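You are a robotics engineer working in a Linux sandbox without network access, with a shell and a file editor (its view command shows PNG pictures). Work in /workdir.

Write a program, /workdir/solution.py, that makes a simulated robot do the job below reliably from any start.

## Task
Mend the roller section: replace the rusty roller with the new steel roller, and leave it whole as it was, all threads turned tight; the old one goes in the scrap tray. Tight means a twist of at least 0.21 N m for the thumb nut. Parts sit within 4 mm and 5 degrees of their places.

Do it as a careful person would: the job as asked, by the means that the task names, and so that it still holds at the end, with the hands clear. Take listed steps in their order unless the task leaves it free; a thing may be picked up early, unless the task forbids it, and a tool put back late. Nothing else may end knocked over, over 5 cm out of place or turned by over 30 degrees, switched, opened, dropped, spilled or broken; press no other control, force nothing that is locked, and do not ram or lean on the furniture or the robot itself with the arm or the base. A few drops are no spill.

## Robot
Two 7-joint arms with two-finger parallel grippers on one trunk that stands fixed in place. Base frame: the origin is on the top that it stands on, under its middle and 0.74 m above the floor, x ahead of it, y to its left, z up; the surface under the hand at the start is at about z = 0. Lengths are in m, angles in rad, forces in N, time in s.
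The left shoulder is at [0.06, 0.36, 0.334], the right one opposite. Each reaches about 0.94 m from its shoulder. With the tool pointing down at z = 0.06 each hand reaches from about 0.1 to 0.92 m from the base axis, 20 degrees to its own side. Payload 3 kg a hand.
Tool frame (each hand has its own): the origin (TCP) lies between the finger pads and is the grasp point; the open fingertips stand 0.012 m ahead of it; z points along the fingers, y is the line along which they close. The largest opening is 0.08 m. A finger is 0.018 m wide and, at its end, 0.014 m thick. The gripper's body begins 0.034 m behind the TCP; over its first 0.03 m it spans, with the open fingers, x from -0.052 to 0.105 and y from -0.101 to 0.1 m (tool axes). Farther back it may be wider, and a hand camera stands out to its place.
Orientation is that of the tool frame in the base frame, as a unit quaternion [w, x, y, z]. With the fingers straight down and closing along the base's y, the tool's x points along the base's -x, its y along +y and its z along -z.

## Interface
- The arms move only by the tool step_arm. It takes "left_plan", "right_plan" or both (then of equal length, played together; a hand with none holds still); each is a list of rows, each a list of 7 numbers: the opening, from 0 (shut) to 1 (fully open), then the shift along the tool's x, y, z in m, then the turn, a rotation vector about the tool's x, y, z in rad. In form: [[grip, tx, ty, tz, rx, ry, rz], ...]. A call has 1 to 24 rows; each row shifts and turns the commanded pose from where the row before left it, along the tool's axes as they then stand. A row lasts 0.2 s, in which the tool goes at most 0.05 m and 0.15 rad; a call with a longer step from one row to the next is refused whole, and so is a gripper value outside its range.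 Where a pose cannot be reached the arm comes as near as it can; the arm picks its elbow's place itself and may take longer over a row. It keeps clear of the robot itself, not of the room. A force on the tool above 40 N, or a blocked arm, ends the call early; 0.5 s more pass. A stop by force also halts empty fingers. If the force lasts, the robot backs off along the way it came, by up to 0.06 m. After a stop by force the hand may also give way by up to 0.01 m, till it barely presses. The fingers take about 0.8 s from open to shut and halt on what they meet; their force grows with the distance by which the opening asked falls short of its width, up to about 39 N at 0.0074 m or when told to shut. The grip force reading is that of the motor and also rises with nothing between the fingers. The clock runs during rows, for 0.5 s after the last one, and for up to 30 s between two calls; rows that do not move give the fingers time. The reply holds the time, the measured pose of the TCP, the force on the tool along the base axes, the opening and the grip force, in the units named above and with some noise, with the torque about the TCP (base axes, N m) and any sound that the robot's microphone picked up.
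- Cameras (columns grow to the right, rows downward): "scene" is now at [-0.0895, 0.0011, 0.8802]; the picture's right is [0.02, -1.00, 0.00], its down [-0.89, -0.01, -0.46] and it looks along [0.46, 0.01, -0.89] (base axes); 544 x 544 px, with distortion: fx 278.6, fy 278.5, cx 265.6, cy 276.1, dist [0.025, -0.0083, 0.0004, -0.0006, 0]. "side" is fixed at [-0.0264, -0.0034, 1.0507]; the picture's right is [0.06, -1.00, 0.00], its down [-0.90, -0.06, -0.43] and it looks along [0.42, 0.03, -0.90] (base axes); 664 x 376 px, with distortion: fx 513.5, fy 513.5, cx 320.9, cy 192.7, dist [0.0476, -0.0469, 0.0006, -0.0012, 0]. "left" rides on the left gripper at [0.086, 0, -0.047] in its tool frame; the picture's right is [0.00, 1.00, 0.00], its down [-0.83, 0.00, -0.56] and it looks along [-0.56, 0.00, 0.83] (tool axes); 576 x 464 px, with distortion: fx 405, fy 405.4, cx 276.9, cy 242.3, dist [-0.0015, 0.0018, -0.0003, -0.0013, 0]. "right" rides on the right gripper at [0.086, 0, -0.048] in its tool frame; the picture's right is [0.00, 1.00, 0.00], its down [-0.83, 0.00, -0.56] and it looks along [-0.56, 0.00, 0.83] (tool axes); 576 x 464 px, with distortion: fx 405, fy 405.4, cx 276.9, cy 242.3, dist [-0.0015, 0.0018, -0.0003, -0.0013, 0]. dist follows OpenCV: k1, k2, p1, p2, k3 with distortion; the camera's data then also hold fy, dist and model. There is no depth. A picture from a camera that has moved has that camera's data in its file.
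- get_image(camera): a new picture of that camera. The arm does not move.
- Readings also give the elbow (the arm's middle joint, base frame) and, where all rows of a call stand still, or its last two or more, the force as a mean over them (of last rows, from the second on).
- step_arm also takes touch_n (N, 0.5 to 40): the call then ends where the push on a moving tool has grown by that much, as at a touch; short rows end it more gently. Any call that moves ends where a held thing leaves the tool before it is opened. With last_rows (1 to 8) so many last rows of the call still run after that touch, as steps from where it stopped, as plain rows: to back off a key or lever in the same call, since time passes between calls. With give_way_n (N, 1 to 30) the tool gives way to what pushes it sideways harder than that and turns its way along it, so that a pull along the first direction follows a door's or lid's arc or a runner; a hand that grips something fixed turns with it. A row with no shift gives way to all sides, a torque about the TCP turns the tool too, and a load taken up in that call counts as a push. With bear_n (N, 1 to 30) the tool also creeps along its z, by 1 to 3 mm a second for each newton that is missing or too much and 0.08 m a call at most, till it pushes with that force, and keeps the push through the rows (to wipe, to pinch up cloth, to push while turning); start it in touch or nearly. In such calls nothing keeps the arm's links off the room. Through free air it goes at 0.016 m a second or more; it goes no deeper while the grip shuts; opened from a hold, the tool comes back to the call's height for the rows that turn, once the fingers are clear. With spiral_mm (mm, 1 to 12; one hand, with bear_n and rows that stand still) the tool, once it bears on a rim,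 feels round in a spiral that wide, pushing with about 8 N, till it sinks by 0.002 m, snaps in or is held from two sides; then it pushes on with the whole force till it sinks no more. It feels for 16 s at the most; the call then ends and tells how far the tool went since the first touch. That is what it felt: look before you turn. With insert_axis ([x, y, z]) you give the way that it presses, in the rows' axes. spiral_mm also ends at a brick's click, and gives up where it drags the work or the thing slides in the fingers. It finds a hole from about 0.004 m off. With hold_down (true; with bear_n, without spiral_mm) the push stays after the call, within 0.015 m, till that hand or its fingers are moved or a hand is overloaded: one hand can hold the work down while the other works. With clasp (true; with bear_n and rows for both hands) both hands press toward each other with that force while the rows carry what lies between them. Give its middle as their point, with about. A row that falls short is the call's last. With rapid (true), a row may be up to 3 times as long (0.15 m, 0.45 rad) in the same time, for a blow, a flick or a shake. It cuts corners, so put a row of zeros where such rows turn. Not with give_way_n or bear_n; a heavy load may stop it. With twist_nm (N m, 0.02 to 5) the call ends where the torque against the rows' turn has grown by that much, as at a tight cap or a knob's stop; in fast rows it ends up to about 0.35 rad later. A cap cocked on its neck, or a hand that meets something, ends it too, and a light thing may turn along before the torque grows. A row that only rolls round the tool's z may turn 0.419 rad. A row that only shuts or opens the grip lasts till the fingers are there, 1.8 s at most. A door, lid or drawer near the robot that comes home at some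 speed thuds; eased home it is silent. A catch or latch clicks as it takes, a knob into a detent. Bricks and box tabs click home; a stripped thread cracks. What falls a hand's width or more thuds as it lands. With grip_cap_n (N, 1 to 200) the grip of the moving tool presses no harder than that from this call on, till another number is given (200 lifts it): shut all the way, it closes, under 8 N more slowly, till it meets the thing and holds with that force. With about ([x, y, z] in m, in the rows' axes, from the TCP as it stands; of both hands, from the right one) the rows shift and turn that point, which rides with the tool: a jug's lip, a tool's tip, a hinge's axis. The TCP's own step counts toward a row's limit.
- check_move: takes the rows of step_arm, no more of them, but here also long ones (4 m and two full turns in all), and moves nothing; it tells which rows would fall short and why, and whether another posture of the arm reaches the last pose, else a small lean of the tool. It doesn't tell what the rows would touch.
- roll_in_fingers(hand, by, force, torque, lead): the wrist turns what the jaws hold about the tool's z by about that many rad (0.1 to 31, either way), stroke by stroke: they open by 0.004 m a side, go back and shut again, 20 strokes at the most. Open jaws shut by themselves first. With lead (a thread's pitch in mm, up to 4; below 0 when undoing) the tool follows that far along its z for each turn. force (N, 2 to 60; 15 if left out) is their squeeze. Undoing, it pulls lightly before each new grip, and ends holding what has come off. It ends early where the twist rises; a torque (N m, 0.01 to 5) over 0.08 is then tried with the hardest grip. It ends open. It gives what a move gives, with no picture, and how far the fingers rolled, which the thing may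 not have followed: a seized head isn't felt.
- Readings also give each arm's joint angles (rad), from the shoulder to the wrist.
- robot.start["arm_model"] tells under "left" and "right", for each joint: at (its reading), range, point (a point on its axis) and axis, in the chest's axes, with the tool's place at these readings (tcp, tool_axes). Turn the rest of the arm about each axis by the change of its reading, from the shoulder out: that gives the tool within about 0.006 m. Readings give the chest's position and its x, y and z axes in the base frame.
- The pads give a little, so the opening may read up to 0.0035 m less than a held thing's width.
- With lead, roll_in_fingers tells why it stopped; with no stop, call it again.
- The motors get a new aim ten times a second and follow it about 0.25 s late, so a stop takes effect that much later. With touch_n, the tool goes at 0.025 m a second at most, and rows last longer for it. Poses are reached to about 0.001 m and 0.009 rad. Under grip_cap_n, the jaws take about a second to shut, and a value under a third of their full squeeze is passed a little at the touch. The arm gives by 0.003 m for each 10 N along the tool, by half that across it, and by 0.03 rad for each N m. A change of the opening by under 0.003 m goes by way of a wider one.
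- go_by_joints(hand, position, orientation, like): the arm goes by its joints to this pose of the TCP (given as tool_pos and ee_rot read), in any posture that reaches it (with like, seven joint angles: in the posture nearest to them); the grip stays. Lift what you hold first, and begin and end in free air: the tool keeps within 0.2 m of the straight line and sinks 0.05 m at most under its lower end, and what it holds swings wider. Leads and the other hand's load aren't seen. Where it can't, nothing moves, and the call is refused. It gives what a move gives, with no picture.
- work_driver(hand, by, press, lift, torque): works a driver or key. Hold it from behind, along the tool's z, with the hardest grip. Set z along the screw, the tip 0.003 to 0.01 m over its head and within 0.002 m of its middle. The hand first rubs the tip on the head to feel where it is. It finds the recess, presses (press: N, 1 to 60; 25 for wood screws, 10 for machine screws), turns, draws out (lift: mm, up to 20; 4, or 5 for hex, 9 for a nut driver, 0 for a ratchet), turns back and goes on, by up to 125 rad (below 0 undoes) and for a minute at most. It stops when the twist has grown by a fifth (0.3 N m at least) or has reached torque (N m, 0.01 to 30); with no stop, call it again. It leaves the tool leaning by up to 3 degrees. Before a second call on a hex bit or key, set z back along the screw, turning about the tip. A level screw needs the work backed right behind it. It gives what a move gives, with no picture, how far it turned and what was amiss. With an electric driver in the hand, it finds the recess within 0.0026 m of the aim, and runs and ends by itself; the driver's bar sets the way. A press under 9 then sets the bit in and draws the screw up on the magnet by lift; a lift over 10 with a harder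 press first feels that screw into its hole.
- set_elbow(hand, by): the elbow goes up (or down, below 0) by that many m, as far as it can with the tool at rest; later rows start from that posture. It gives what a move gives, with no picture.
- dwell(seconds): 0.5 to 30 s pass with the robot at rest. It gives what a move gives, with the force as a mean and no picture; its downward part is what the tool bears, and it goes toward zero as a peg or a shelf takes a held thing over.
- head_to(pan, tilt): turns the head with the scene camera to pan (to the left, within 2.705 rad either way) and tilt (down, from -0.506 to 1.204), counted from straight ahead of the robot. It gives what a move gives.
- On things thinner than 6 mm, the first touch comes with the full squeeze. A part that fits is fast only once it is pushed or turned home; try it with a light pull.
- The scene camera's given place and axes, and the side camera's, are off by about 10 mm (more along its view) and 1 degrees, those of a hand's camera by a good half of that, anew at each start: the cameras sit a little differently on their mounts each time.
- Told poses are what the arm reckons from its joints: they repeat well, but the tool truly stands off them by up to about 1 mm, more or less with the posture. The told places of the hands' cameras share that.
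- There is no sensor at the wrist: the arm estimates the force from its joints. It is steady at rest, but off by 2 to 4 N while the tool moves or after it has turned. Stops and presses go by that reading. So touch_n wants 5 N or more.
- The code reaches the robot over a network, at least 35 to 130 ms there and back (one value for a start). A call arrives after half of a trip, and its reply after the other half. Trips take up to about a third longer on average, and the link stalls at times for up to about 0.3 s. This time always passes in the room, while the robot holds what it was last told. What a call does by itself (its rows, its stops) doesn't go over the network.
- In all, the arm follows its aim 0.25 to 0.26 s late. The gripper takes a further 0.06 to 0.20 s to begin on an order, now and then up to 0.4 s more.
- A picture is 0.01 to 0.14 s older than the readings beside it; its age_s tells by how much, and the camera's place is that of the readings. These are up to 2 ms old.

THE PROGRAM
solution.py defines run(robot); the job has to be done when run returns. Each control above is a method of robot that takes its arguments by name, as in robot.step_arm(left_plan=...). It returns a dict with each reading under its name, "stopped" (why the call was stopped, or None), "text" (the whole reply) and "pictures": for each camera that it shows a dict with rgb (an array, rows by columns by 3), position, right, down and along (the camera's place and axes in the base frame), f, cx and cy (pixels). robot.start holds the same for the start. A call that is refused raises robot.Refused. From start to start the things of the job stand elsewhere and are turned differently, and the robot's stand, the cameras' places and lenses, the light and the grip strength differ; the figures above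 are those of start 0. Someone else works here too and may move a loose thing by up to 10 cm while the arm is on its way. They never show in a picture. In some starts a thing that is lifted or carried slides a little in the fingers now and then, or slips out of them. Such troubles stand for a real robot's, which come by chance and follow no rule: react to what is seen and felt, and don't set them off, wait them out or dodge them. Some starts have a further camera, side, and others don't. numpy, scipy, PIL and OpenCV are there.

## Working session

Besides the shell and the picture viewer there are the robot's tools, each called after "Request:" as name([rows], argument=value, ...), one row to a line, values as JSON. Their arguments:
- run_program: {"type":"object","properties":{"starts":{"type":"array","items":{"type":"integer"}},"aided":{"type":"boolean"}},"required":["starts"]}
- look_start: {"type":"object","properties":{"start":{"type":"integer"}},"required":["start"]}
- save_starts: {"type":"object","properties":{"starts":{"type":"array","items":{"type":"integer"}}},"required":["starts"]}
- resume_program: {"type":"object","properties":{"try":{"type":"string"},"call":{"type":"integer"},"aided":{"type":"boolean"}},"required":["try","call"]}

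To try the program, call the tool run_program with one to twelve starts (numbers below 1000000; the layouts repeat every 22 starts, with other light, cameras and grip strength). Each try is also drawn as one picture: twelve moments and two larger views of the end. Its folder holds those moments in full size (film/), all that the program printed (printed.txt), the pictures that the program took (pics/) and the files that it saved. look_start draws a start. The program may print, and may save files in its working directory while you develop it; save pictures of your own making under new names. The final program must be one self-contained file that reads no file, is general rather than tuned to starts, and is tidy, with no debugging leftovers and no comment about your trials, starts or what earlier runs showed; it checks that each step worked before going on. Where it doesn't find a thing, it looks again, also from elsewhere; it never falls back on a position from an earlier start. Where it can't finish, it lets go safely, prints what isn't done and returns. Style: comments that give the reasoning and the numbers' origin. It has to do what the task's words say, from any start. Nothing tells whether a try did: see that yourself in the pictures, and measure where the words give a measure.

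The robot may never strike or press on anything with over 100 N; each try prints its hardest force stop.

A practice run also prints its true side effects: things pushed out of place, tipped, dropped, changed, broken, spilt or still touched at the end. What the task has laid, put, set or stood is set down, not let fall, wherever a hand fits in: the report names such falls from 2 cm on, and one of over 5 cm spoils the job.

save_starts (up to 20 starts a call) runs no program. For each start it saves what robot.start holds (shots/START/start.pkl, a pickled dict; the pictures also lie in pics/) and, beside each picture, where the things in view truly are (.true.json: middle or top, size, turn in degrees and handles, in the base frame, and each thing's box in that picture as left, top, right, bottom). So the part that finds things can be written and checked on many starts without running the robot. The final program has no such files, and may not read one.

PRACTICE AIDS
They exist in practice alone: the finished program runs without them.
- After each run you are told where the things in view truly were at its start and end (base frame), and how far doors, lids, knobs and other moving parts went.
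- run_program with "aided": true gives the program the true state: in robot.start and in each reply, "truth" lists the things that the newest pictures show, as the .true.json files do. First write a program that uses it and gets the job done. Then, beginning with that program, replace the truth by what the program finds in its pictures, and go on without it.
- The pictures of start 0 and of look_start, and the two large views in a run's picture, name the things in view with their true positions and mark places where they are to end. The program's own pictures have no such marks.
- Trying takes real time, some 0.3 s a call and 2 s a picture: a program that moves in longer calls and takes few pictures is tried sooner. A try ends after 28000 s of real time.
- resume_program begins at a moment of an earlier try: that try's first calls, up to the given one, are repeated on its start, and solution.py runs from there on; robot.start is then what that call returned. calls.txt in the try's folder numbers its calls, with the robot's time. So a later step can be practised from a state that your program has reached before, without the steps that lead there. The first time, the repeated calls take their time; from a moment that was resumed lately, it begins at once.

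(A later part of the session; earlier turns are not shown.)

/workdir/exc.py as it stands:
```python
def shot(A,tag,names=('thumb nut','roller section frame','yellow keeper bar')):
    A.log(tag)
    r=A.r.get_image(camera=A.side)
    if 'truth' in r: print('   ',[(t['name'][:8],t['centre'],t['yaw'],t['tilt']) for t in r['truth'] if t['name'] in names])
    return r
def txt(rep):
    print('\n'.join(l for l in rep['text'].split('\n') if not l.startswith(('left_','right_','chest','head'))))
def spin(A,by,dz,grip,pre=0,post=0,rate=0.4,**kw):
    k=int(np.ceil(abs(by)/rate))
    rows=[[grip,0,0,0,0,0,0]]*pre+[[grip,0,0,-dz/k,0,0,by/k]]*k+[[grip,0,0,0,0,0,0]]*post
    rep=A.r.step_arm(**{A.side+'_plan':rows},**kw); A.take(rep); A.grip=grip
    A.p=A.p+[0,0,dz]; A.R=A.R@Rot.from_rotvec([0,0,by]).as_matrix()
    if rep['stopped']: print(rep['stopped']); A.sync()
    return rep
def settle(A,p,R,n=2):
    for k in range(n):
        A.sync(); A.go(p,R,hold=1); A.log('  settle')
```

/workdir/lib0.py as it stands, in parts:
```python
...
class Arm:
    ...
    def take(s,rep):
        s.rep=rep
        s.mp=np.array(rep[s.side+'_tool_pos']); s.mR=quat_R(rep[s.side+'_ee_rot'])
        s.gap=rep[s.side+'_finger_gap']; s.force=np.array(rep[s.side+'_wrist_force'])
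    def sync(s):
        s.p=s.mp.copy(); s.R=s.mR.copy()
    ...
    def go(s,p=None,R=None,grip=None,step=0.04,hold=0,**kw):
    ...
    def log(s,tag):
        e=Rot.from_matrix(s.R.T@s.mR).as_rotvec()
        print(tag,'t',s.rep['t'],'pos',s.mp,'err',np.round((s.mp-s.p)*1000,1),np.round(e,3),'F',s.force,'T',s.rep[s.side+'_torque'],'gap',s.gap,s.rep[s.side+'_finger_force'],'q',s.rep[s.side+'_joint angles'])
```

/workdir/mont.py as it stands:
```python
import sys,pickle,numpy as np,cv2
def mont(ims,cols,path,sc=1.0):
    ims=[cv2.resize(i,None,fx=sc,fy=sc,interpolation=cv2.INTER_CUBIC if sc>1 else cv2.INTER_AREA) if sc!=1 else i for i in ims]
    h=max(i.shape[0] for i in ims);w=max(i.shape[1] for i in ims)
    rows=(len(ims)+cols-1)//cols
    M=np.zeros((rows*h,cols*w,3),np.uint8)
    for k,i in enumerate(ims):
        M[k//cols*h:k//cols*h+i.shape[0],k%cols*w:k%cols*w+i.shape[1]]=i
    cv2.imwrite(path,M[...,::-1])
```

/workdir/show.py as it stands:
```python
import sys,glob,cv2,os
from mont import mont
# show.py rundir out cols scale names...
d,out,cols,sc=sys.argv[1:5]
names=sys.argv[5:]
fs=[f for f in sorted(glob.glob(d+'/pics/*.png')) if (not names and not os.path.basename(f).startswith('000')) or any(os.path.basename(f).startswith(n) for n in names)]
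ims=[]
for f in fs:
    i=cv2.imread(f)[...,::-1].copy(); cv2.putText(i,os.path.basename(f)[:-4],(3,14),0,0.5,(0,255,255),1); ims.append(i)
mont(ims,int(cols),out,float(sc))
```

Request:
resume_program(try="runs/006_start0", call=87, aided=true)

```text
start 0: the program ran to its end; ended at 177 s after 44 calls; force stops 0; side effects: rs nut1 is still touched; picture: runs/007_start0/film.png
truly, at the start (base frame, m): roller section frame middle [0.354, 0.014, 0.039], turned -80.0 degrees; steel roller middle [0.244, -0.006, 0.045], turned -80.0 degrees; steel roller middle [0.273, 0.345, 0.028], turned -71.0 degrees; steel roller middle [0.391, 0.021, 0.045], turned -80.0 degrees; steel roller middle [0.465, 0.034, 0.045], turned -80.0 degrees; yellow keeper bar middle [0.334, 0.127, 0.057], turned -80.0 degrees; yellow keeper bar middle [0.374, -0.098, 0.057], turned -80.0 degrees; thumb nut middle [0.334, 0.127, 0.072], turned -80.0 degrees; thumb nut middle [0.374, -0.098, 0.072], turned -80.0 degrees; rusty roller middle [0.317, 0.008, 0.045], turned -80.0 degrees; scrap tray top [0.265, -0.315, 0.004], turned -90.0 degrees; tool box lid middle [0.689, 0.47, 0.167], turned to -0.0 degrees (shut 0.0, open 105.0); leaflet middle [0.695, -0.045, 0.133], turned -91.0 degrees; tool box middle [0.69, 0.47, 0.062], turned -92.0 degrees; scrap tray middle [0.265, -0.315, 0.02], turned -90.0 degrees; safety goggles middle [0.68, -0.52, 0.037], turned -65.0 degrees
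truly, at the end (base frame, m): roller section frame middle [0.354, 0.014, 0.039], turned -80.0 degrees; steel roller middle [0.243, -0.006, 0.045], turned -80.0 degrees; steel roller middle [0.273, 0.345, 0.028], turned -71.0 degrees; steel roller middle [0.391, 0.021, 0.045], turned -80.0 degrees; steel roller middle [0.465, 0.034, 0.045], turned -80.0 degrees; yellow keeper bar middle [0.334, 0.126, 0.057], turned -80.0 degrees; yellow keeper bar middle [0.374, -0.098, 0.057], turned -80.0 degrees; thumb nut middle [0.334, 0.126, 0.072], turned -80.0 degrees; thumb nut middle [0.374, -0.098, 0.079], turned -172.0 degrees; rusty roller middle [0.317, 0.008, 0.045], turned -80.0 degrees; scrap tray top [0.265, -0.315, 0.004], turned -90.0 degrees; scrap tray middle [0.265, -0.315, 0.02], turned -90.0 degrees; tool box lid middle [0.689, 0.47, 0.167], turned to -0.0 degrees (shut 0.0, open 105.0); leaflet middle [0.695, -0.045, 0.133], turned -91.0 degrees; roller cradle middle [0.273, 0.345, 0.01], turned -71.0 degrees; tool box middle [0.69, 0.47, 0.062], turned -92.0 degrees
truly, parts that move: tool box lid turns from 0 (shut) to 105 (open) degrees: -0 at the start, -0 to -0 on the way, -0 at the end
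sked; the commanded pose now lies on the row's line, as far along as the tool got
in t 163.0 pos [ 0.3734 -0.0974  0.0786] err [0. 0. 0.] [0. 0. 0.] F [-1.4  0.4 -0.4] T [-0.15, -0.19, -0.08] gap 0.0214 39.0 q [-0.986, -0.742, 1.887, 2.58, 1.244, 0.738, -0.318]
    [('roller s', [0.354, 0.014, 0.039], -80.0, 0), ('yellow k', [0.334, 0.126, 0.057], -80.0, 0), ('yellow k', [0.374, -0.097, 0.071], -80.0, 0), ('thumb nu', [0.334, 0.126, 0.072], -80.0, 0)]
left t 165.0 pos [ 0.3732 -0.0977  0.1282] err [-0.2 -0.3 -0.4] [-0.    -0.    -0.002] F [-1.5 -0.5 -0.1] T [-0.04, -0.07, -0.06] gap 0.0394 0.0 q [-0.812, -0.705, 1.656, 2.613, 1.089, 0.808, -0.227]
    [('roller s', [0.354, 0.014, 0.039], -80.0, 0), ('yellow k', [0.334, 0.126, 0.057], -80.0, 0), ('yellow k', [0.374, -0.098, 0.057], -80.0, 0), ('thumb nu', [0.334, 0.126, 0.072], -80.0, 0)]
nut t 169.7 pos [ 0.4989 -0.3014  0.015 ] err [-1.1 -1.4 -0.5] [-0.002  0.004  0.006] F [-1.2  1.  -1.8] T [-0.19, 0.0, -0.12] gap 0.0286 22.9 q [-1.831, -0.853, 2.162, 2.405, 1.363, 0.696, -0.764]
nut over t 174.6 pos [ 0.3744 -0.0991  0.1007] err [ 0.4 -0.8  0.7] [ 0.001 -0.003  0.005] F [ 1.6 -3.2 -1.4] T [0.24, -0.1, 0.03] gap 0.0286 22.9 q [-1.129, -0.333, 1.957, 2.653, 0.74, 0.469, -1.803]
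    [('roller s', [0.354, 0.014, 0.039], -80.0, 0), ('yellow k', [0.334, 0.126, 0.057], -80.0, 0), ('yellow k', [0.374, -0.098, 0.057], -80.0, 0), ('thumb nu', [0.334, 0.126, 0.072], -80.0, 0), ('thumb nu', [0.374, -0.098, 0.093], -172.0, 1)]
STOPPED stopped in row 9 (right hand): the force on the tool changed by as much as was asked; the commanded pose now lies on the row's line, as far along as the tool got
touch t 177.0 pos [ 0.3744 -0.0987  0.0871] err [0. 0. 0.] [0. 0. 0.] F [-0.5  1.2 -1.6] T [-0.1, -0.12, 0.08] gap 0.0286 23.4 q [-1.22, -0.368, 2.065, 2.637, 0.812, 0.454, -1.854]
t: 177.0
right joints allow a turn about the tool's z of: [4.189, -2.094]
stopped in row 9 (right hand): the force on the tool changed by as much as was asked; the commanded pose now lies on the row's line, as far along as the tool got
in t 177.0 pos [ 0.3744 -0.0987  0.0871] err [0. 0. 0.] [0. 0. 0.] F [-0.5  1.2 -1.6] T [-0.1, -0.12, 0.08] gap 0.0286 23.4 q [-1.22, -0.368, 2.065, 2.637, 0.812, 0.454, -1.854]
    [('roller s', [0.354, 0.014, 0.039], -80.0, 0), ('yellow k', [0.334, 0.126, 0.057], -80.0, 0), ('yellow k', [0.374, -0.098, 0.057], -80.0, 0), ('thumb nu', [0.334, 0.126, 0.072], -80.0, 0), ('thumb nu', [0.374, -0.098, 0.079], -172.0, 0)]
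```

```bash
cd /workdir; d=$(ls -d runs/*|tail -1); echo $d; cat $d/printed.txt | sed 's/ q \[.*//' | cut -c1-200 | head -34;  python3 show.py $d v/a.png 3 1.1
```

```text
runs/007_start0
hold [-0.6  0.4  0.6] [0.003 0.003 0.003] [-1.2  0.2 -0.9]
hold [-0.7  0.4  0.6] [0.003 0.003 0.003] [-1.4 -0.2 -0.7]
hold [-0.7  0.4  0.6] [0.003 0.003 0.003] [-1.4 -0.2 -1. ]
x 0.0002 [-0.6  0.6  0.6] [0.004 0.001 0.003] [-1.5  0.3 -1.3]
x 0.0002 [-0.8  0.5  0.7] [0.004 0.001 0.003] [-1.   0.3 -1.2]
x 0.0002 [-0.9  0.5  0.7] [0.003 0.003 0.001] [-1.5  0.1 -0.8]
x 0.0002 [-0.5  0.6  0.7] [0.003 0.003 0.001] [-2.   0.2 -1.1]
x -0.0002 [-0.3  0.7  0.7] [0.003 0.003 0.001] [-2.  -0.1 -1.1]
x -0.0002 [-0.1  0.7  0.7] [0.003 0.003 0.001] [-2.   0.  -1.3]
x -0.0002 [0.1 0.7 0.7] [0.003 0.003 0.001] [-1.9 -0.1 -1.2]
x -0.0002 [-0.6  0.3  0.7] [0.003 0.003 0.001] [-1.2  0.5  0.2]
x 0.001 [-0.7  0.4  0.8] [0.003 0.003 0.001] [-2.2  0.6  0.2]
x 0.001 [-0.7  0.6  0.8] [0.003 0.003 0.001] [-2.5  0.6  0.7]
x -0.001 [-0.6  0.5  0.7] [0.003 0.003 0.001] [-2.   1.1  0.3]
x -0.001 [-0.6  0.6  0.8] [0.003 0.003 0.001] [-1.8  0.4 -0.4]
x 0.005 [-0.6  0.5  0.3] [0.001 0.001 0.001] [-1.8 -0.2 -1. ]
x -0.005 [-0.1  0.6  0.9] [0.004 0.001 0.003] [-1.6 -0.6 -0.5]
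x 0.005 [-0.7  0.8  0.6] [0.001 0.001 0.001] [-2.4 -0.2  0.1]
x -0.005 [-1.   0.5  0.7] [0.004 0.001 0.001] [-2.2 -0.2 -0.7]
z -0.005 [-0.7  0.5  0.9] [0.003 0.003 0.003] [-1.4 -0.6  0. ]
z -0.005 [-0.6  0.8  0.8] [0.004 0.001 0.003] [-2.9  1.4 -1.4]
z 0.005 [-1.   0.6  1.2] [0.004 0.001 0.003] [-1.8  0.6 -1.9]
z 0.005 [-0.7  0.6  0.5] [0.004 0.001 0.003] [-1.1  1.4 -1.3]
down [-0.5  0.6  0.9] [0.004 0.001 0.003] [-0.5  0.1 -1.3]
shut [-0.6  0.6  0.6] [0.001 0.001 0.003] [ 0.   0.7 -1.9]
over [-1.1  1.  -0.1] [ 0.003 -0.008 -0.002] [-2.5  1.4 -2.3]
over t 160.6 pos [ 0.3733 -0.0979  0.0969] err [-0.7  0.4 -0.1] [ 0.005 -0.006 -0.004] F [-2.5  2.5 -1.4] T [-0.03, 0.05, -0.04] gap 0.0214 39.2
    [('roller s', [0.354, 0.014, 0.039], -80.0, 0), ('yellow k', [0.334, 0.126, 0.057], -80.0, 0), ('yellow k', [0.374, -0.097, 0.089], -80.0, 0), ('thumb nu', [0.334, 0.126, 0.072], -80.0, 0)]
STOPPED stopped in row 9 (right hand): the force on the tool changed by as much as was asked; the commanded pose now lies on the row's line, as far along as the tool got
touch t 163.0 pos [ 0.3734 -0.0974  0.0786] err [0. 0. 0.] [0. 0. 0.] F [-1.4  0.4 -0.4] T [-0.15, -0.19, -0.08] gap 0.0214 39.0
t: 163.0
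right joints allow a turn about the tool's z of: [2.269, -4.014]
stopped in row 9 (right hand): the force on the tool changed by as much as was asked; the commanded pose now lies on the row's line, as far along as the tool got
in t 163.0 pos [ 0.3734 -0.0974  0.0786] err [0. 0. 0.] [0. 0. 0.] F [-1.4  0.4 -0.4] T [-0.15, -0.19, -0.08] gap 0.0214 39.0
```

View /workdir/v/a.png

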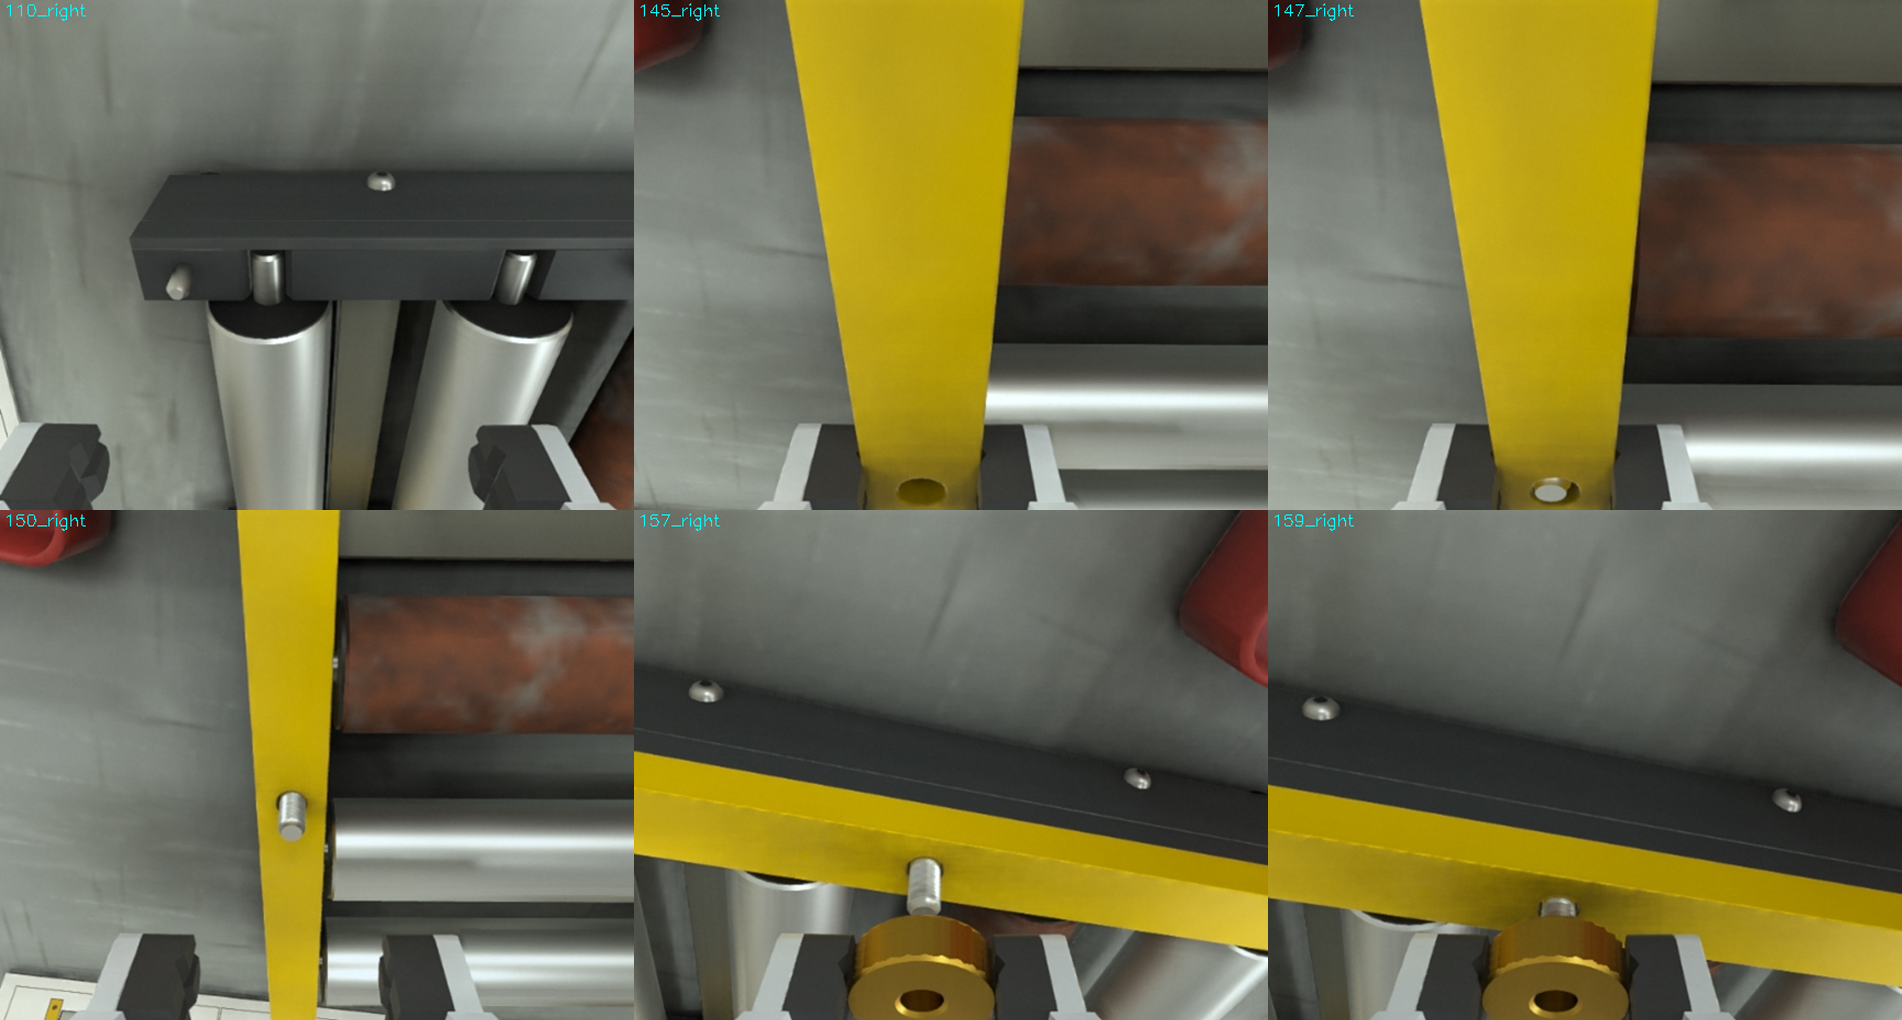

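```bash
cd /workdir; cat > ex6.py <<'E'
def run(robot):
    A=Arm(robot,'right'); A.grip=0.3
    N=('thumb nut',)
    def tz(): return A.rep['right_torque'][2]
    def tr(): 
        r=robot.get_image(camera='right'); return [(t['centre'],t['yaw'],t['tilt']) for t in r['truth'] if t['name']=='thumb nut' and t['centre'][1]<0]
    A.go(A.p+[0,0,-0.001],hold=2); A.log('press')
    tot=0
    rep=spin(A,3.4,-3.4/6.283*0.00125,0.3,twist_nm=0.2); tot+=3.4; A.log('first'); print(tr())
    for k in range(9):
        spin(A,-4.8,0,0.5,pre=1)
        q=A.rep['right_joint angles'][6]
        R0=A.mR
        rep=spin(A,4.8,-4.8/6.283*0.00125,0.3,pre=1,twist_nm=0.2); A.log('stroke'); print(tr())
        if rep['stopped']: break
    A.sync()
    A.go(grip=0.5,hold=2); A.log('open'); print(tr())
    q=A.rep['right_joint angles'][6]
    spin(A,-1.5-q,0,0.5)
    spin(A,0.3,0,0.5,rate=0.05,post=3); A.log('free turn')
    A.go(grip=0,hold=3); A.log('shut')
    for k in range(14):
        spin(A,0.05,0,0,rate=0.025,post=3); print(k,'Tz',tz(),'gap',A.gap,'lag',np.round(Rot.from_matrix(A.R.T@A.mR).as_rotvec()[2],3),A.force,tr() if k%2 else '',A.rep['text'].split('head pan')[1][25:])
        if abs(tz())>0.6: break
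    A.go(grip=0.5,hold=3); A.log('open'); print(tr())
E
cat lib0.py exc.py ex6.py > solution.py
```

```text
(no output)
```

Request:
resume_program(try="runs/007_start0", call=131, aided=true)

```text
start 0: the program ran to its end; ended at 267 s after 55 calls; force stops 0; side effects: none; picture: runs/008_start0/film.png
truly, at the start (base frame, m): roller section frame middle [0.354, 0.014, 0.039], turned -80.0 degrees; steel roller middle [0.244, -0.006, 0.045], turned -80.0 degrees; steel roller middle [0.273, 0.345, 0.028], turned -71.0 degrees; steel roller middle [0.391, 0.021, 0.045], turned -80.0 degrees; steel roller middle [0.465, 0.034, 0.045], turned -80.0 degrees; yellow keeper bar middle [0.334, 0.127, 0.057], turned -80.0 degrees; yellow keeper bar middle [0.374, -0.098, 0.057], turned -80.0 degrees; thumb nut middle [0.334, 0.127, 0.072], turned -80.0 degrees; thumb nut middle [0.374, -0.098, 0.072], turned -80.0 degrees; rusty roller middle [0.317, 0.008, 0.045], turned -80.0 degrees; scrap tray top [0.265, -0.315, 0.004], turned -90.0 degrees; tool box lid middle [0.689, 0.47, 0.167], turned to -0.0 degrees (shut 0.0, open 105.0); leaflet middle [0.695, -0.045, 0.133], turned -91.0 degrees; tool box middle [0.69, 0.47, 0.062], turned -92.0 degrees; scrap tray middle [0.265, -0.315, 0.02], turned -90.0 degrees; safety goggles middle [0.68, -0.52, 0.037], turned -65.0 degrees
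truly, at the end (base frame, m): roller section frame middle [0.354, 0.014, 0.039], turned -80.0 degrees; steel roller middle [0.243, -0.006, 0.045], turned -80.0 degrees; steel roller middle [0.273, 0.345, 0.028], turned -71.0 degrees; steel roller middle [0.391, 0.021, 0.045], turned -80.0 degrees; steel roller middle [0.465, 0.034, 0.045], turned -80.0 degrees; yellow keeper bar middle [0.334, 0.126, 0.057], turned -80.0 degrees; yellow keeper bar middle [0.374, -0.098, 0.057], turned -80.0 degrees; thumb nut middle [0.334, 0.126, 0.072], turned -80.0 degrees; thumb nut middle [0.374, -0.098, 0.072], turned 156.0 degrees; rusty roller middle [0.317, 0.008, 0.045], turned -80.0 degrees; scrap tray middle [0.265, -0.315, 0.02], turned -90.0 degrees; tool box lid middle [0.689, 0.47, 0.167], turned to -0.0 degrees (shut 0.0, open 105.0); leaflet middle [0.695, -0.045, 0.133], turned -91.0 degrees; roller cradle middle [0.273, 0.345, 0.01], turned -71.0 degrees; tool box middle [0.69, 0.47, 0.062], turned -92.0 degrees
truly, parts that move: tool box lid turns from 0 (shut) to 105 (open) degrees: -0 at the start, -0 to -0 on the way, -0 at the end
 0.18, -0.36] gap 0.0288 22.3 q [-0.939, -0.88, 1.836, 2.567, 1.337, 0.871, 1.25]
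[([0.374, -0.098, 0.073], 173.0, 0)]
stroke t 231.1 pos [ 0.374  -0.0988  0.0775] err [-0.3 -0.3 -1.3] [-0.001 -0.001 -0.001] F [-5.   4.2  0.2] T [-0.54, 0.01, -0.27] gap 0.0288 22.4 q [-0.942, -0.883, 1.84, 2.567, 1.342, 0.871, 1.243]
[([0.374, -0.098, 0.072], -97.0, 0)]
stopped in row 7 (right hand): the torque grew by the amount asked; the commanded pose is now the measured one
stroke t 236.9 pos [ 0.3738 -0.0979  0.0768] err [0. 0. 0.] [0. 0. 0.] F [ 0.2 -0.4 -1.7] T [-0.12, -0.01, 0.09] gap 0.0288 22.2 q [-1.159, -0.497, 2.033, 2.604, 1.019, 0.531, -1.745]
[([0.374, -0.098, 0.072], 174.0, 0)]
open t 238.3 pos [ 0.3738 -0.0979  0.0768] err [0. 0. 0.] [ 0.002 -0.001  0.01 ] F [-0.6  0.3 -1.2] T [-0.08, 0.09, 0.03] gap 0.0398 0.1 q [-1.159, -0.499, 2.033, 2.604, 1.019, 0.531, -1.737]
[([0.374, -0.098, 0.072], 173.0, 0)]
free turn t 241.5 pos [ 0.3739 -0.0977  0.077 ] err [0.1 0.2 0.2] [ 0.002 -0.003  0.007] F [-1.6  2.1  0.3] T [-0.21, 0.11, 0.01] gap 0.0398 0.0 q [-1.096, -0.572, 1.981, 2.594, 1.107, 0.593, -1.253]
shut t 243.1 pos [ 0.374  -0.0978  0.0769] err [0.2 0.1 0.1] [ 0.002 -0.003  0.007] F [-0.8  1.8 -0.6] T [-0.2, 0.14, 0.03] gap 0.0286 39.0 q [-1.096, -0.572, 1.981, 2.594, 1.107, 0.593, -1.253]
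0 Tz 0.19 gap 0.0286 lag 0.001 [-1.2  1.6 -0.3]  
1 Tz 0.12 gap 0.0286 lag -0.003 [-3.5  2.3  1. ] [([0.374, -0.098, 0.072], 168.0, 0)] 
2 Tz 0.01 gap 0.0286 lag 0.001 [-0.3  2.8  0.1]  
3 Tz 0.27 gap 0.0286 lag -0.003 [-2.5  1.2 -0.4] [([0.374, -0.098, 0.072], 163.0, 0)] 
4 Tz 0.0 gap 0.0286 lag -0.006 [-1.   1.7 -0.9]  
5 Tz 0.12 gap 0.0286 lag -0.005 [ 0.5  2.  -1.1] [([0.374, -0.098, 0.072], 159.0, 0)] 
6 Tz 0.38 gap 0.0288 lag -0.008 [-1.5  2.4 -1.8]  
7 Tz 0.39 gap 0.029 lag -0.008 [-1.1  2.8 -0.9] [([0.374, -0.098, 0.072], 157.0, 0)] 
8 Tz 0.15 gap 0.0292 lag -0.002 [2.8 3.3 0.2]  
9 Tz 0.25 gap 0.0293 lag -0.001 [-1.1  2.4 -0.2] [([0.374, -0.098, 0.072], 156.0, 0)] 
10 Tz 0.0 gap 0.0293 lag -0.004 [-2.6  1.8 -1.3]  
11 Tz 0.06 gap 0.0293 lag 0.005 [-0.5  0.7 -1.6] [([0.374, -0.098, 0.072], 156.0, 0)] 
12 Tz 0.11 gap 0.0292 lag 0.0 [-1.9  0.7 -0.1]  
13 Tz 0.14 gap 0.029 lag 0.004 [-1.8  1.6 -0.5] [([0.374, -0.098, 0.072], 156.0, 0)] 
open t 267.0 pos [ 0.3735 -0.098   0.0767] err [-0.3 -0.1 -0.1] [-0.002  0.003  0.006] F [-2.1  1.8 -1.3] T [-0.19, 0.15, -0.03] gap 0.04 0.1 q [-1.038, -0.665, 1.927, 2.581, 1.189, 0.682, -0.6]
[([0.374, -0.098, 0.072], 156.0, 0)]
```

```bash
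cd /workdir; d=$(ls -d runs/*|tail -1); echo $d; cat $d/printed.txt | sed 's/ q \[.*//' | cut -c1-200 | head -40
```

```text
runs/008_start0
press t 178.2 pos [ 0.3743 -0.0985  0.0872] err [0. 0. 1.] [0. 0. 0.] F [-1.9  0.   3.1] T [-0.1, -0.1, 0.09] gap 0.0286 22.7
first t 180.7 pos [ 0.374  -0.0977  0.0859] err [-0.3  0.8  0.4] [-0.     0.     0.003] F [-1.1  8.   2.8] T [-0.57, 0.54, -0.21] gap 0.0286 23.4
[([0.374, -0.098, 0.079], -7.0, 0)]
stroke t 187.5 pos [ 0.3741 -0.0989  0.0846] err [-0.2 -0.4  0. ] [-0.002  0.001  0.   ] F [-3.   5.1  0. ] T [-0.6, 0.25, -0.3] gap 0.0288 21.8
[([0.374, -0.098, 0.078], 83.0, 0)]
stroke t 194.8 pos [ 0.374  -0.0985  0.0831] err [-0.3  0.  -0.5] [-0.     0.     0.003] F [-2.5  5.4 -0.2] T [-0.58, 0.37, -0.22] gap 0.0286 26.1
[([0.374, -0.098, 0.077], 173.0, 0)]
stroke t 201.8 pos [ 0.374  -0.0987  0.0822] err [-0.3 -0.2 -0.5] [-0.     0.003 -0.001] F [-0.9  4.9  0.2] T [-0.47, 0.34, -0.22] gap 0.0288 22.2
[([0.374, -0.098, 0.076], -97.0, 0)]
stroke t 209.2 pos [ 0.3741 -0.0989  0.0807] err [-0.2 -0.4 -1. ] [-0.001 -0.001  0.   ] F [-2.9  4.6  0.2] T [-0.37, 0.25, -0.31] gap 0.0288 22.6
[([0.374, -0.098, 0.075], -7.0, 0)]
stroke t 217.3 pos [ 0.374  -0.0988  0.0798] err [-0.3 -0.3 -0.9] [-0.002  0.001 -0.003] F [-4.2  7.8 -0.7] T [-0.65, 0.24, -0.18] gap 0.0288 22.2
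[([0.374, -0.098, 0.074], 83.0, 0)]
stroke t 224.3 pos [ 0.3741 -0.0984  0.0784] err [-0.2  0.1 -1.4] [ 0.001 -0.001  0.003] F [-3.3  5.1  0.4] T [-0.73, 0.18, -0.36] gap 0.0288 22.3
[([0.374, -0.098, 0.073], 173.0, 0)]
stroke t 231.1 pos [ 0.374  -0.0988  0.0775] err [-0.3 -0.3 -1.3] [-0.001 -0.001 -0.001] F [-5.   4.2  0.2] T [-0.54, 0.01, -0.27] gap 0.0288 22.4
[([0.374, -0.098, 0.072], -97.0, 0)]
stopped in row 7 (right hand): the torque grew by the amount asked; the commanded pose is now the measured one
stroke t 236.9 pos [ 0.3738 -0.0979  0.0768] err [0. 0. 0.] [0. 0. 0.] F [ 0.2 -0.4 -1.7] T [-0.12, -0.01, 0.09] gap 0.0288 22.2
[([0.374, -0.098, 0.072], 174.0, 0)]
open t 238.3 pos [ 0.3738 -0.0979  0.0768] err [0. 0. 0.] [ 0.002 -0.001  0.01 ] F [-0.6  0.3 -1.2] T [-0.08, 0.09, 0.03] gap 0.0398 0.1
[([0.374, -0.098, 0.072], 173.0, 0)]
free turn t 241.5 pos [ 0.3739 -0.0977  0.077 ] err [0.1 0.2 0.2] [ 0.002 -0.003  0.007] F [-1.6  2.1  0.3] T [-0.21, 0.11, 0.01] gap 0.0398 0.0
shut t 243.1 pos [ 0.374  -0.0978  0.0769] err [0.2 0.1 0.1] [ 0.002 -0.003  0.007] F [-0.8  1.8 -0.6] T [-0.2, 0.14, 0.03] gap 0.0286 39.0
0 Tz 0.19 gap 0.0286 lag 0.001 [-1.2  1.6 -0.3]  
1 Tz 0.12 gap 0.0286 lag -0.003 [-3.5  2.3  1. ] [([0.374, -0.098, 0.072], 168.0, 0)] 
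2 Tz 0.01 gap 0.0286 lag 0.001 [-0.3  2.8  0.1]  
3 Tz 0.27 gap 0.0286 lag -0.003 [-2.5  1.2 -0.4] [([0.374, -0.098, 0.072], 163.0, 0)] 
4 Tz 0.0 gap 0.0286 lag -0.006 [-1.   1.7 -0.9]  
5 Tz 0.12 gap 0.0286 lag -0.005 [ 0.5  2.  -1.1] [([0.374, -0.098, 0.072], 159.0, 0)] 
6 Tz 0.38 gap 0.0288 lag -0.008 [-1.5  2.4 -1.8]  
7 Tz 0.39 gap 0.029 lag -0.008 [-1.1  2.8 -0.9] [([0.374, -0.098, 0.072], 157.0, 0)] 
8 Tz 0.15 gap 0.0292 lag -0.002 [2.8 3.3 0.2]  
9 Tz 0.25 gap 0.0293 lag -0.001 [-1.1  2.4 -0.2] [([0.374, -0.098, 0.072], 156.0, 0)] 
10 Tz 0.0 gap 0.0293 lag -0.004 [-2.6  1.8 -1.3]  
11 Tz 0.06 gap 0.0293 lag 0.005 [-0.5  0.7 -1.6] [([0.374, -0.098, 0.072], 156.0, 0)] 
12 Tz 0.11 gap 0.0292 lag 0.0 [-1.9  0.7 -0.1]  
13 Tz 0.14 gap 0.029 lag 0.004 [-1.8  1.6 -0.5] [([0.374, -0.098, 0.072], 156.0, 0)] 
open t 267.0 pos [ 0.3735 -0.098   0.0767] err [-0.3 -0.1 -0.1] [-0.002  0.003  0.006] F [-2.1  1.8 -1.3] T [-0.19, 0.15, -0.03] gap 0.04 0.1
[([0.374, -0.098, 0.072], 156.0, 0)]
```

```bash
cd /workdir; cat > ex7.py <<'E'
def run(robot):
    A=Arm(robot,'right'); A.grip=0.5
    def tz(): return A.rep['right_torque'][2]
    def tr(): 
        r=robot.get_image(camera='right'); return [(t['centre'],t['yaw'],t['tilt']) for t in r['truth'] if t['name']=='thumb nut' and t['centre'][1]<0]
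    p0=A.mp.copy();R0=A.mR.copy()
    def test(tw,rate,grip,by=0.7):
        A.go(p0,R0,grip=0.5)
        spin(A,-0.3,0,0.5,rate=0.3); spin(A,0.3,0,0.5,rate=rate)
        A.go(grip=grip,hold=2)
        Ra=A.mR
        rep=spin(A,by,0,grip,rate=rate,twist_nm=tw)
        print('tw',tw,'rate',rate,'grip',grip,'stop',bool(rep['stopped']),'turned',round(Rot.from_matrix(Ra.T@A.mR).as_rotvec()[2],3),'Tz',tz(),'gap',A.gap)
        A.go(grip=0.5)
    for tw in (0.2,0.3,0.4,0.5,0.7):
        test(tw,0.04,0); print(tr())
    for tw in (0.1,0.15,0.2):
        test(tw,0.04,0.55)
    A.go(p0,R0,grip=0.5)
    for tq in (0.3,0.45):
        rep=robot.roll_in_fingers(hand='right',by=3,force=30,torque=tq,lead=1.25); A.take(rep); txt(rep); A.sync(); A.log('r'); print(tr())
E
cat lib0.py exc.py ex7.py > solution.py
```

```text
(no output)
```

Request:
resume_program(try="runs/008_start0", call=186, aided=true)

```text
start 0: the program ran to its end; ended at 381 s after 58 calls; force stops 0; side effects: none; picture: runs/009_start0/film.png
truly, at the start (base frame, m): roller section frame middle [0.354, 0.014, 0.039], turned -80.0 degrees; steel roller middle [0.244, -0.006, 0.045], turned -80.0 degrees; steel roller middle [0.273, 0.345, 0.028], turned -71.0 degrees; steel roller middle [0.391, 0.021, 0.045], turned -80.0 degrees; steel roller middle [0.465, 0.034, 0.045], turned -80.0 degrees; yellow keeper bar middle [0.334, 0.127, 0.057], turned -80.0 degrees; yellow keeper bar middle [0.374, -0.098, 0.057], turned -80.0 degrees; thumb nut middle [0.334, 0.127, 0.072], turned -80.0 degrees; thumb nut middle [0.374, -0.098, 0.072], turned -80.0 degrees; rusty roller middle [0.317, 0.008, 0.045], turned -80.0 degrees; scrap tray top [0.265, -0.315, 0.004], turned -90.0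 degrees; tool box lid middle [0.689, 0.47, 0.167], turned to -0.0 degrees (shut 0.0, open 105.0); leaflet middle [0.695, -0.045, 0.133], turned -91.0 degrees; tool box middle [0.69, 0.47, 0.062], turned -92.0 degrees; scrap tray middle [0.265, -0.315, 0.02], turned -90.0 degrees; safety goggles middle [0.68, -0.52, 0.037], turned -65.0 degrees
truly, at the end (base frame, m): roller section frame middle [0.354, 0.014, 0.039], turned -80.0 degrees; steel roller middle [0.243, -0.006, 0.045], turned -80.0 degrees; steel roller middle [0.273, 0.345, 0.028], turned -71.0 degrees; steel roller middle [0.391, 0.022, 0.045], turned -80.0 degrees; steel roller middle [0.465, 0.034, 0.045], turned -80.0 degrees; yellow keeper bar middle [0.334, 0.126, 0.057], turned -80.0 degrees; yellow keeper bar middle [0.374, -0.098, 0.057], turned -80.0 degrees; thumb nut middle [0.334, 0.126, 0.072], turned -80.0 degrees; thumb nut middle [0.374, -0.098, 0.072], turned 153.0 degrees; rusty roller middle [0.317, 0.007, 0.045], turned -80.0 degrees; scrap tray middle [0.265, -0.315, 0.02], turned -90.0 degrees; tool box lid middle [0.689, 0.47, 0.167], turned to -0.0 degrees (shut 0.0, open 105.0); leaflet middle [0.695, -0.045, 0.133], turned -91.0 degrees; roller cradle middle [0.273, 0.345, 0.01], turned -71.0 degrees; tool box middle [0.69, 0.47, 0.062], turned -92.0 degrees
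truly, parts that move: tool box lid turns from 0 (shut) to 105 (open) degrees: -0 at the start, -0 to -0 on the way, -0 at the end
stopped in row 5 (right hand): the torque grew by the amount asked; the commanded pose is now the measured one
tw 0.2 rate 0.04 grip 0 stop True turned 0.113 Tz -0.14 gap 0.0286
[([0.374, -0.098, 0.072], 156.0, 0)]
stopped in row 6 (right hand): the torque grew by the amount asked; the commanded pose is now the measured one
tw 0.3 rate 0.04 grip 0 stop True turned 0.143 Tz -0.29 gap 0.0286
[([0.374, -0.098, 0.072], 156.0, 0)]
stopped in row 6 (right hand): the torque grew by the amount asked; the commanded pose is now the measured one
tw 0.4 rate 0.04 grip 0 stop True turned 0.145 Tz -0.02 gap 0.0286
[([0.374, -0.098, 0.072], 156.0, 0)]
stopped in row 6 (right hand): the torque grew by the amount asked; the commanded pose is now the measured one
tw 0.5 rate 0.04 grip 0 stop True turned 0.155 Tz 0.01 gap 0.0286
[([0.374, -0.098, 0.072], 155.0, 0)]
tw 0.7 rate 0.04 grip 0 stop False turned 0.687 Tz 0.27 gap 0.0286
[([0.374, -0.098, 0.072], 155.0, 0)]
tw 0.1 rate 0.04 grip 0.55 stop False turned 0.699 Tz -0.15 gap 0.0436
tw 0.15 rate 0.04 grip 0.55 stop False turned 0.705 Tz -0.06 gap 0.0436
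tw 0.2 rate 0.04 grip 0.55 stop False turned 0.701 Tz -0.01 gap 0.0436
t: 362.5
fingers rolled: 0.192
strokes: 2
stopped: the twist at the wrist rose to the torque asked for
r t 362.5 pos [ 0.3739 -0.0981  0.0761] err [0. 0. 0.] [0. 0. 0.] F [-1.7  2.   1.4] T [-0.11, -0.16, -0.05] gap 0.0457 0.0 q [-1.045, -0.661, 1.934, 2.58, 1.176, 0.674, -0.415]
[([0.374, -0.098, 0.072], 154.0, 0)]
t: 381.1
fingers rolled: 3.002
strokes: 3
r t 381.1 pos [ 0.3744 -0.0991  0.076 ] err [0. 0. 0.] [0. 0. 0.] F [-1.6  2.5  1.4] T [-0.23, 0.01, -0.15] gap 0.0443 0.1 q [-1.012, -0.721, 1.908, 2.578, 1.23, 0.717, 0.454]
[([0.374, -0.098, 0.072], 153.0, 0)]
```

```bash
cd /workdir; d=$(ls -d runs/*|tail -1); echo $d; cat $d/printed.txt | sed 's/ q \[.*//' | cut -c1-200 | grep -v '^stopped in' | head -50
```

```text
runs/009_start0
tw 0.2 rate 0.04 grip 0 stop True turned 0.113 Tz -0.14 gap 0.0286
[([0.374, -0.098, 0.072], 156.0, 0)]
tw 0.3 rate 0.04 grip 0 stop True turned 0.143 Tz -0.29 gap 0.0286
[([0.374, -0.098, 0.072], 156.0, 0)]
tw 0.4 rate 0.04 grip 0 stop True turned 0.145 Tz -0.02 gap 0.0286
[([0.374, -0.098, 0.072], 156.0, 0)]
tw 0.5 rate 0.04 grip 0 stop True turned 0.155 Tz 0.01 gap 0.0286
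[([0.374, -0.098, 0.072], 155.0, 0)]
tw 0.7 rate 0.04 grip 0 stop False turned 0.687 Tz 0.27 gap 0.0286
[([0.374, -0.098, 0.072], 155.0, 0)]
tw 0.1 rate 0.04 grip 0.55 stop False turned 0.699 Tz -0.15 gap 0.0436
tw 0.15 rate 0.04 grip 0.55 stop False turned 0.705 Tz -0.06 gap 0.0436
tw 0.2 rate 0.04 grip 0.55 stop False turned 0.701 Tz -0.01 gap 0.0436
t: 362.5
fingers rolled: 0.192
strokes: 2
stopped: the twist at the wrist rose to the torque asked for
r t 362.5 pos [ 0.3739 -0.0981  0.0761] err [0. 0. 0.] [0. 0. 0.] F [-1.7  2.   1.4] T [-0.11, -0.16, -0.05] gap 0.0457 0.0
[([0.374, -0.098, 0.072], 154.0, 0)]
t: 381.1
fingers rolled: 3.002
strokes: 3
r t 381.1 pos [ 0.3744 -0.0991  0.076 ] err [0. 0. 0.] [0. 0. 0.] F [-1.6  2.5  1.4] T [-0.23, 0.01, -0.15] gap 0.0443 0.1
[([0.374, -0.098, 0.072], 153.0, 0)]
```

```bash
cd /workdir; ls . runs; python3 - <<'E'
import cv2
a=cv2.imread('runs/006_start0/pics/071_right.png')[330:,60:500]
b=cv2.imread('runs/003_start0/pics/003_right.png')[330:,0:440]
c=cv2.imread('runs/006_start0/pics/100_right.png')[0:134,160:600]
import numpy as np
w=min(x.shape[1] for x in (a,b,c))
cv2.imwrite('v/a.png',cv2.resize(np.vstack([x[:,:w] for x in (a,b,c)]),None,fx=3,fy=3,interpolation=cv2.INTER_CUBIC))
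E
```

```text
.:
ex1.py
ex2.py
ex3.py
ex4.py
ex5.py
ex6.py
ex7.py
exc.py
kin.py
lib0.py
mont.py
pics
runs
shots
show.py
solution.py
start0
tl.py
v

runs:
003_start0
004_start0
005_start0
006_start0
007_start0
008_start0
009_start0
```

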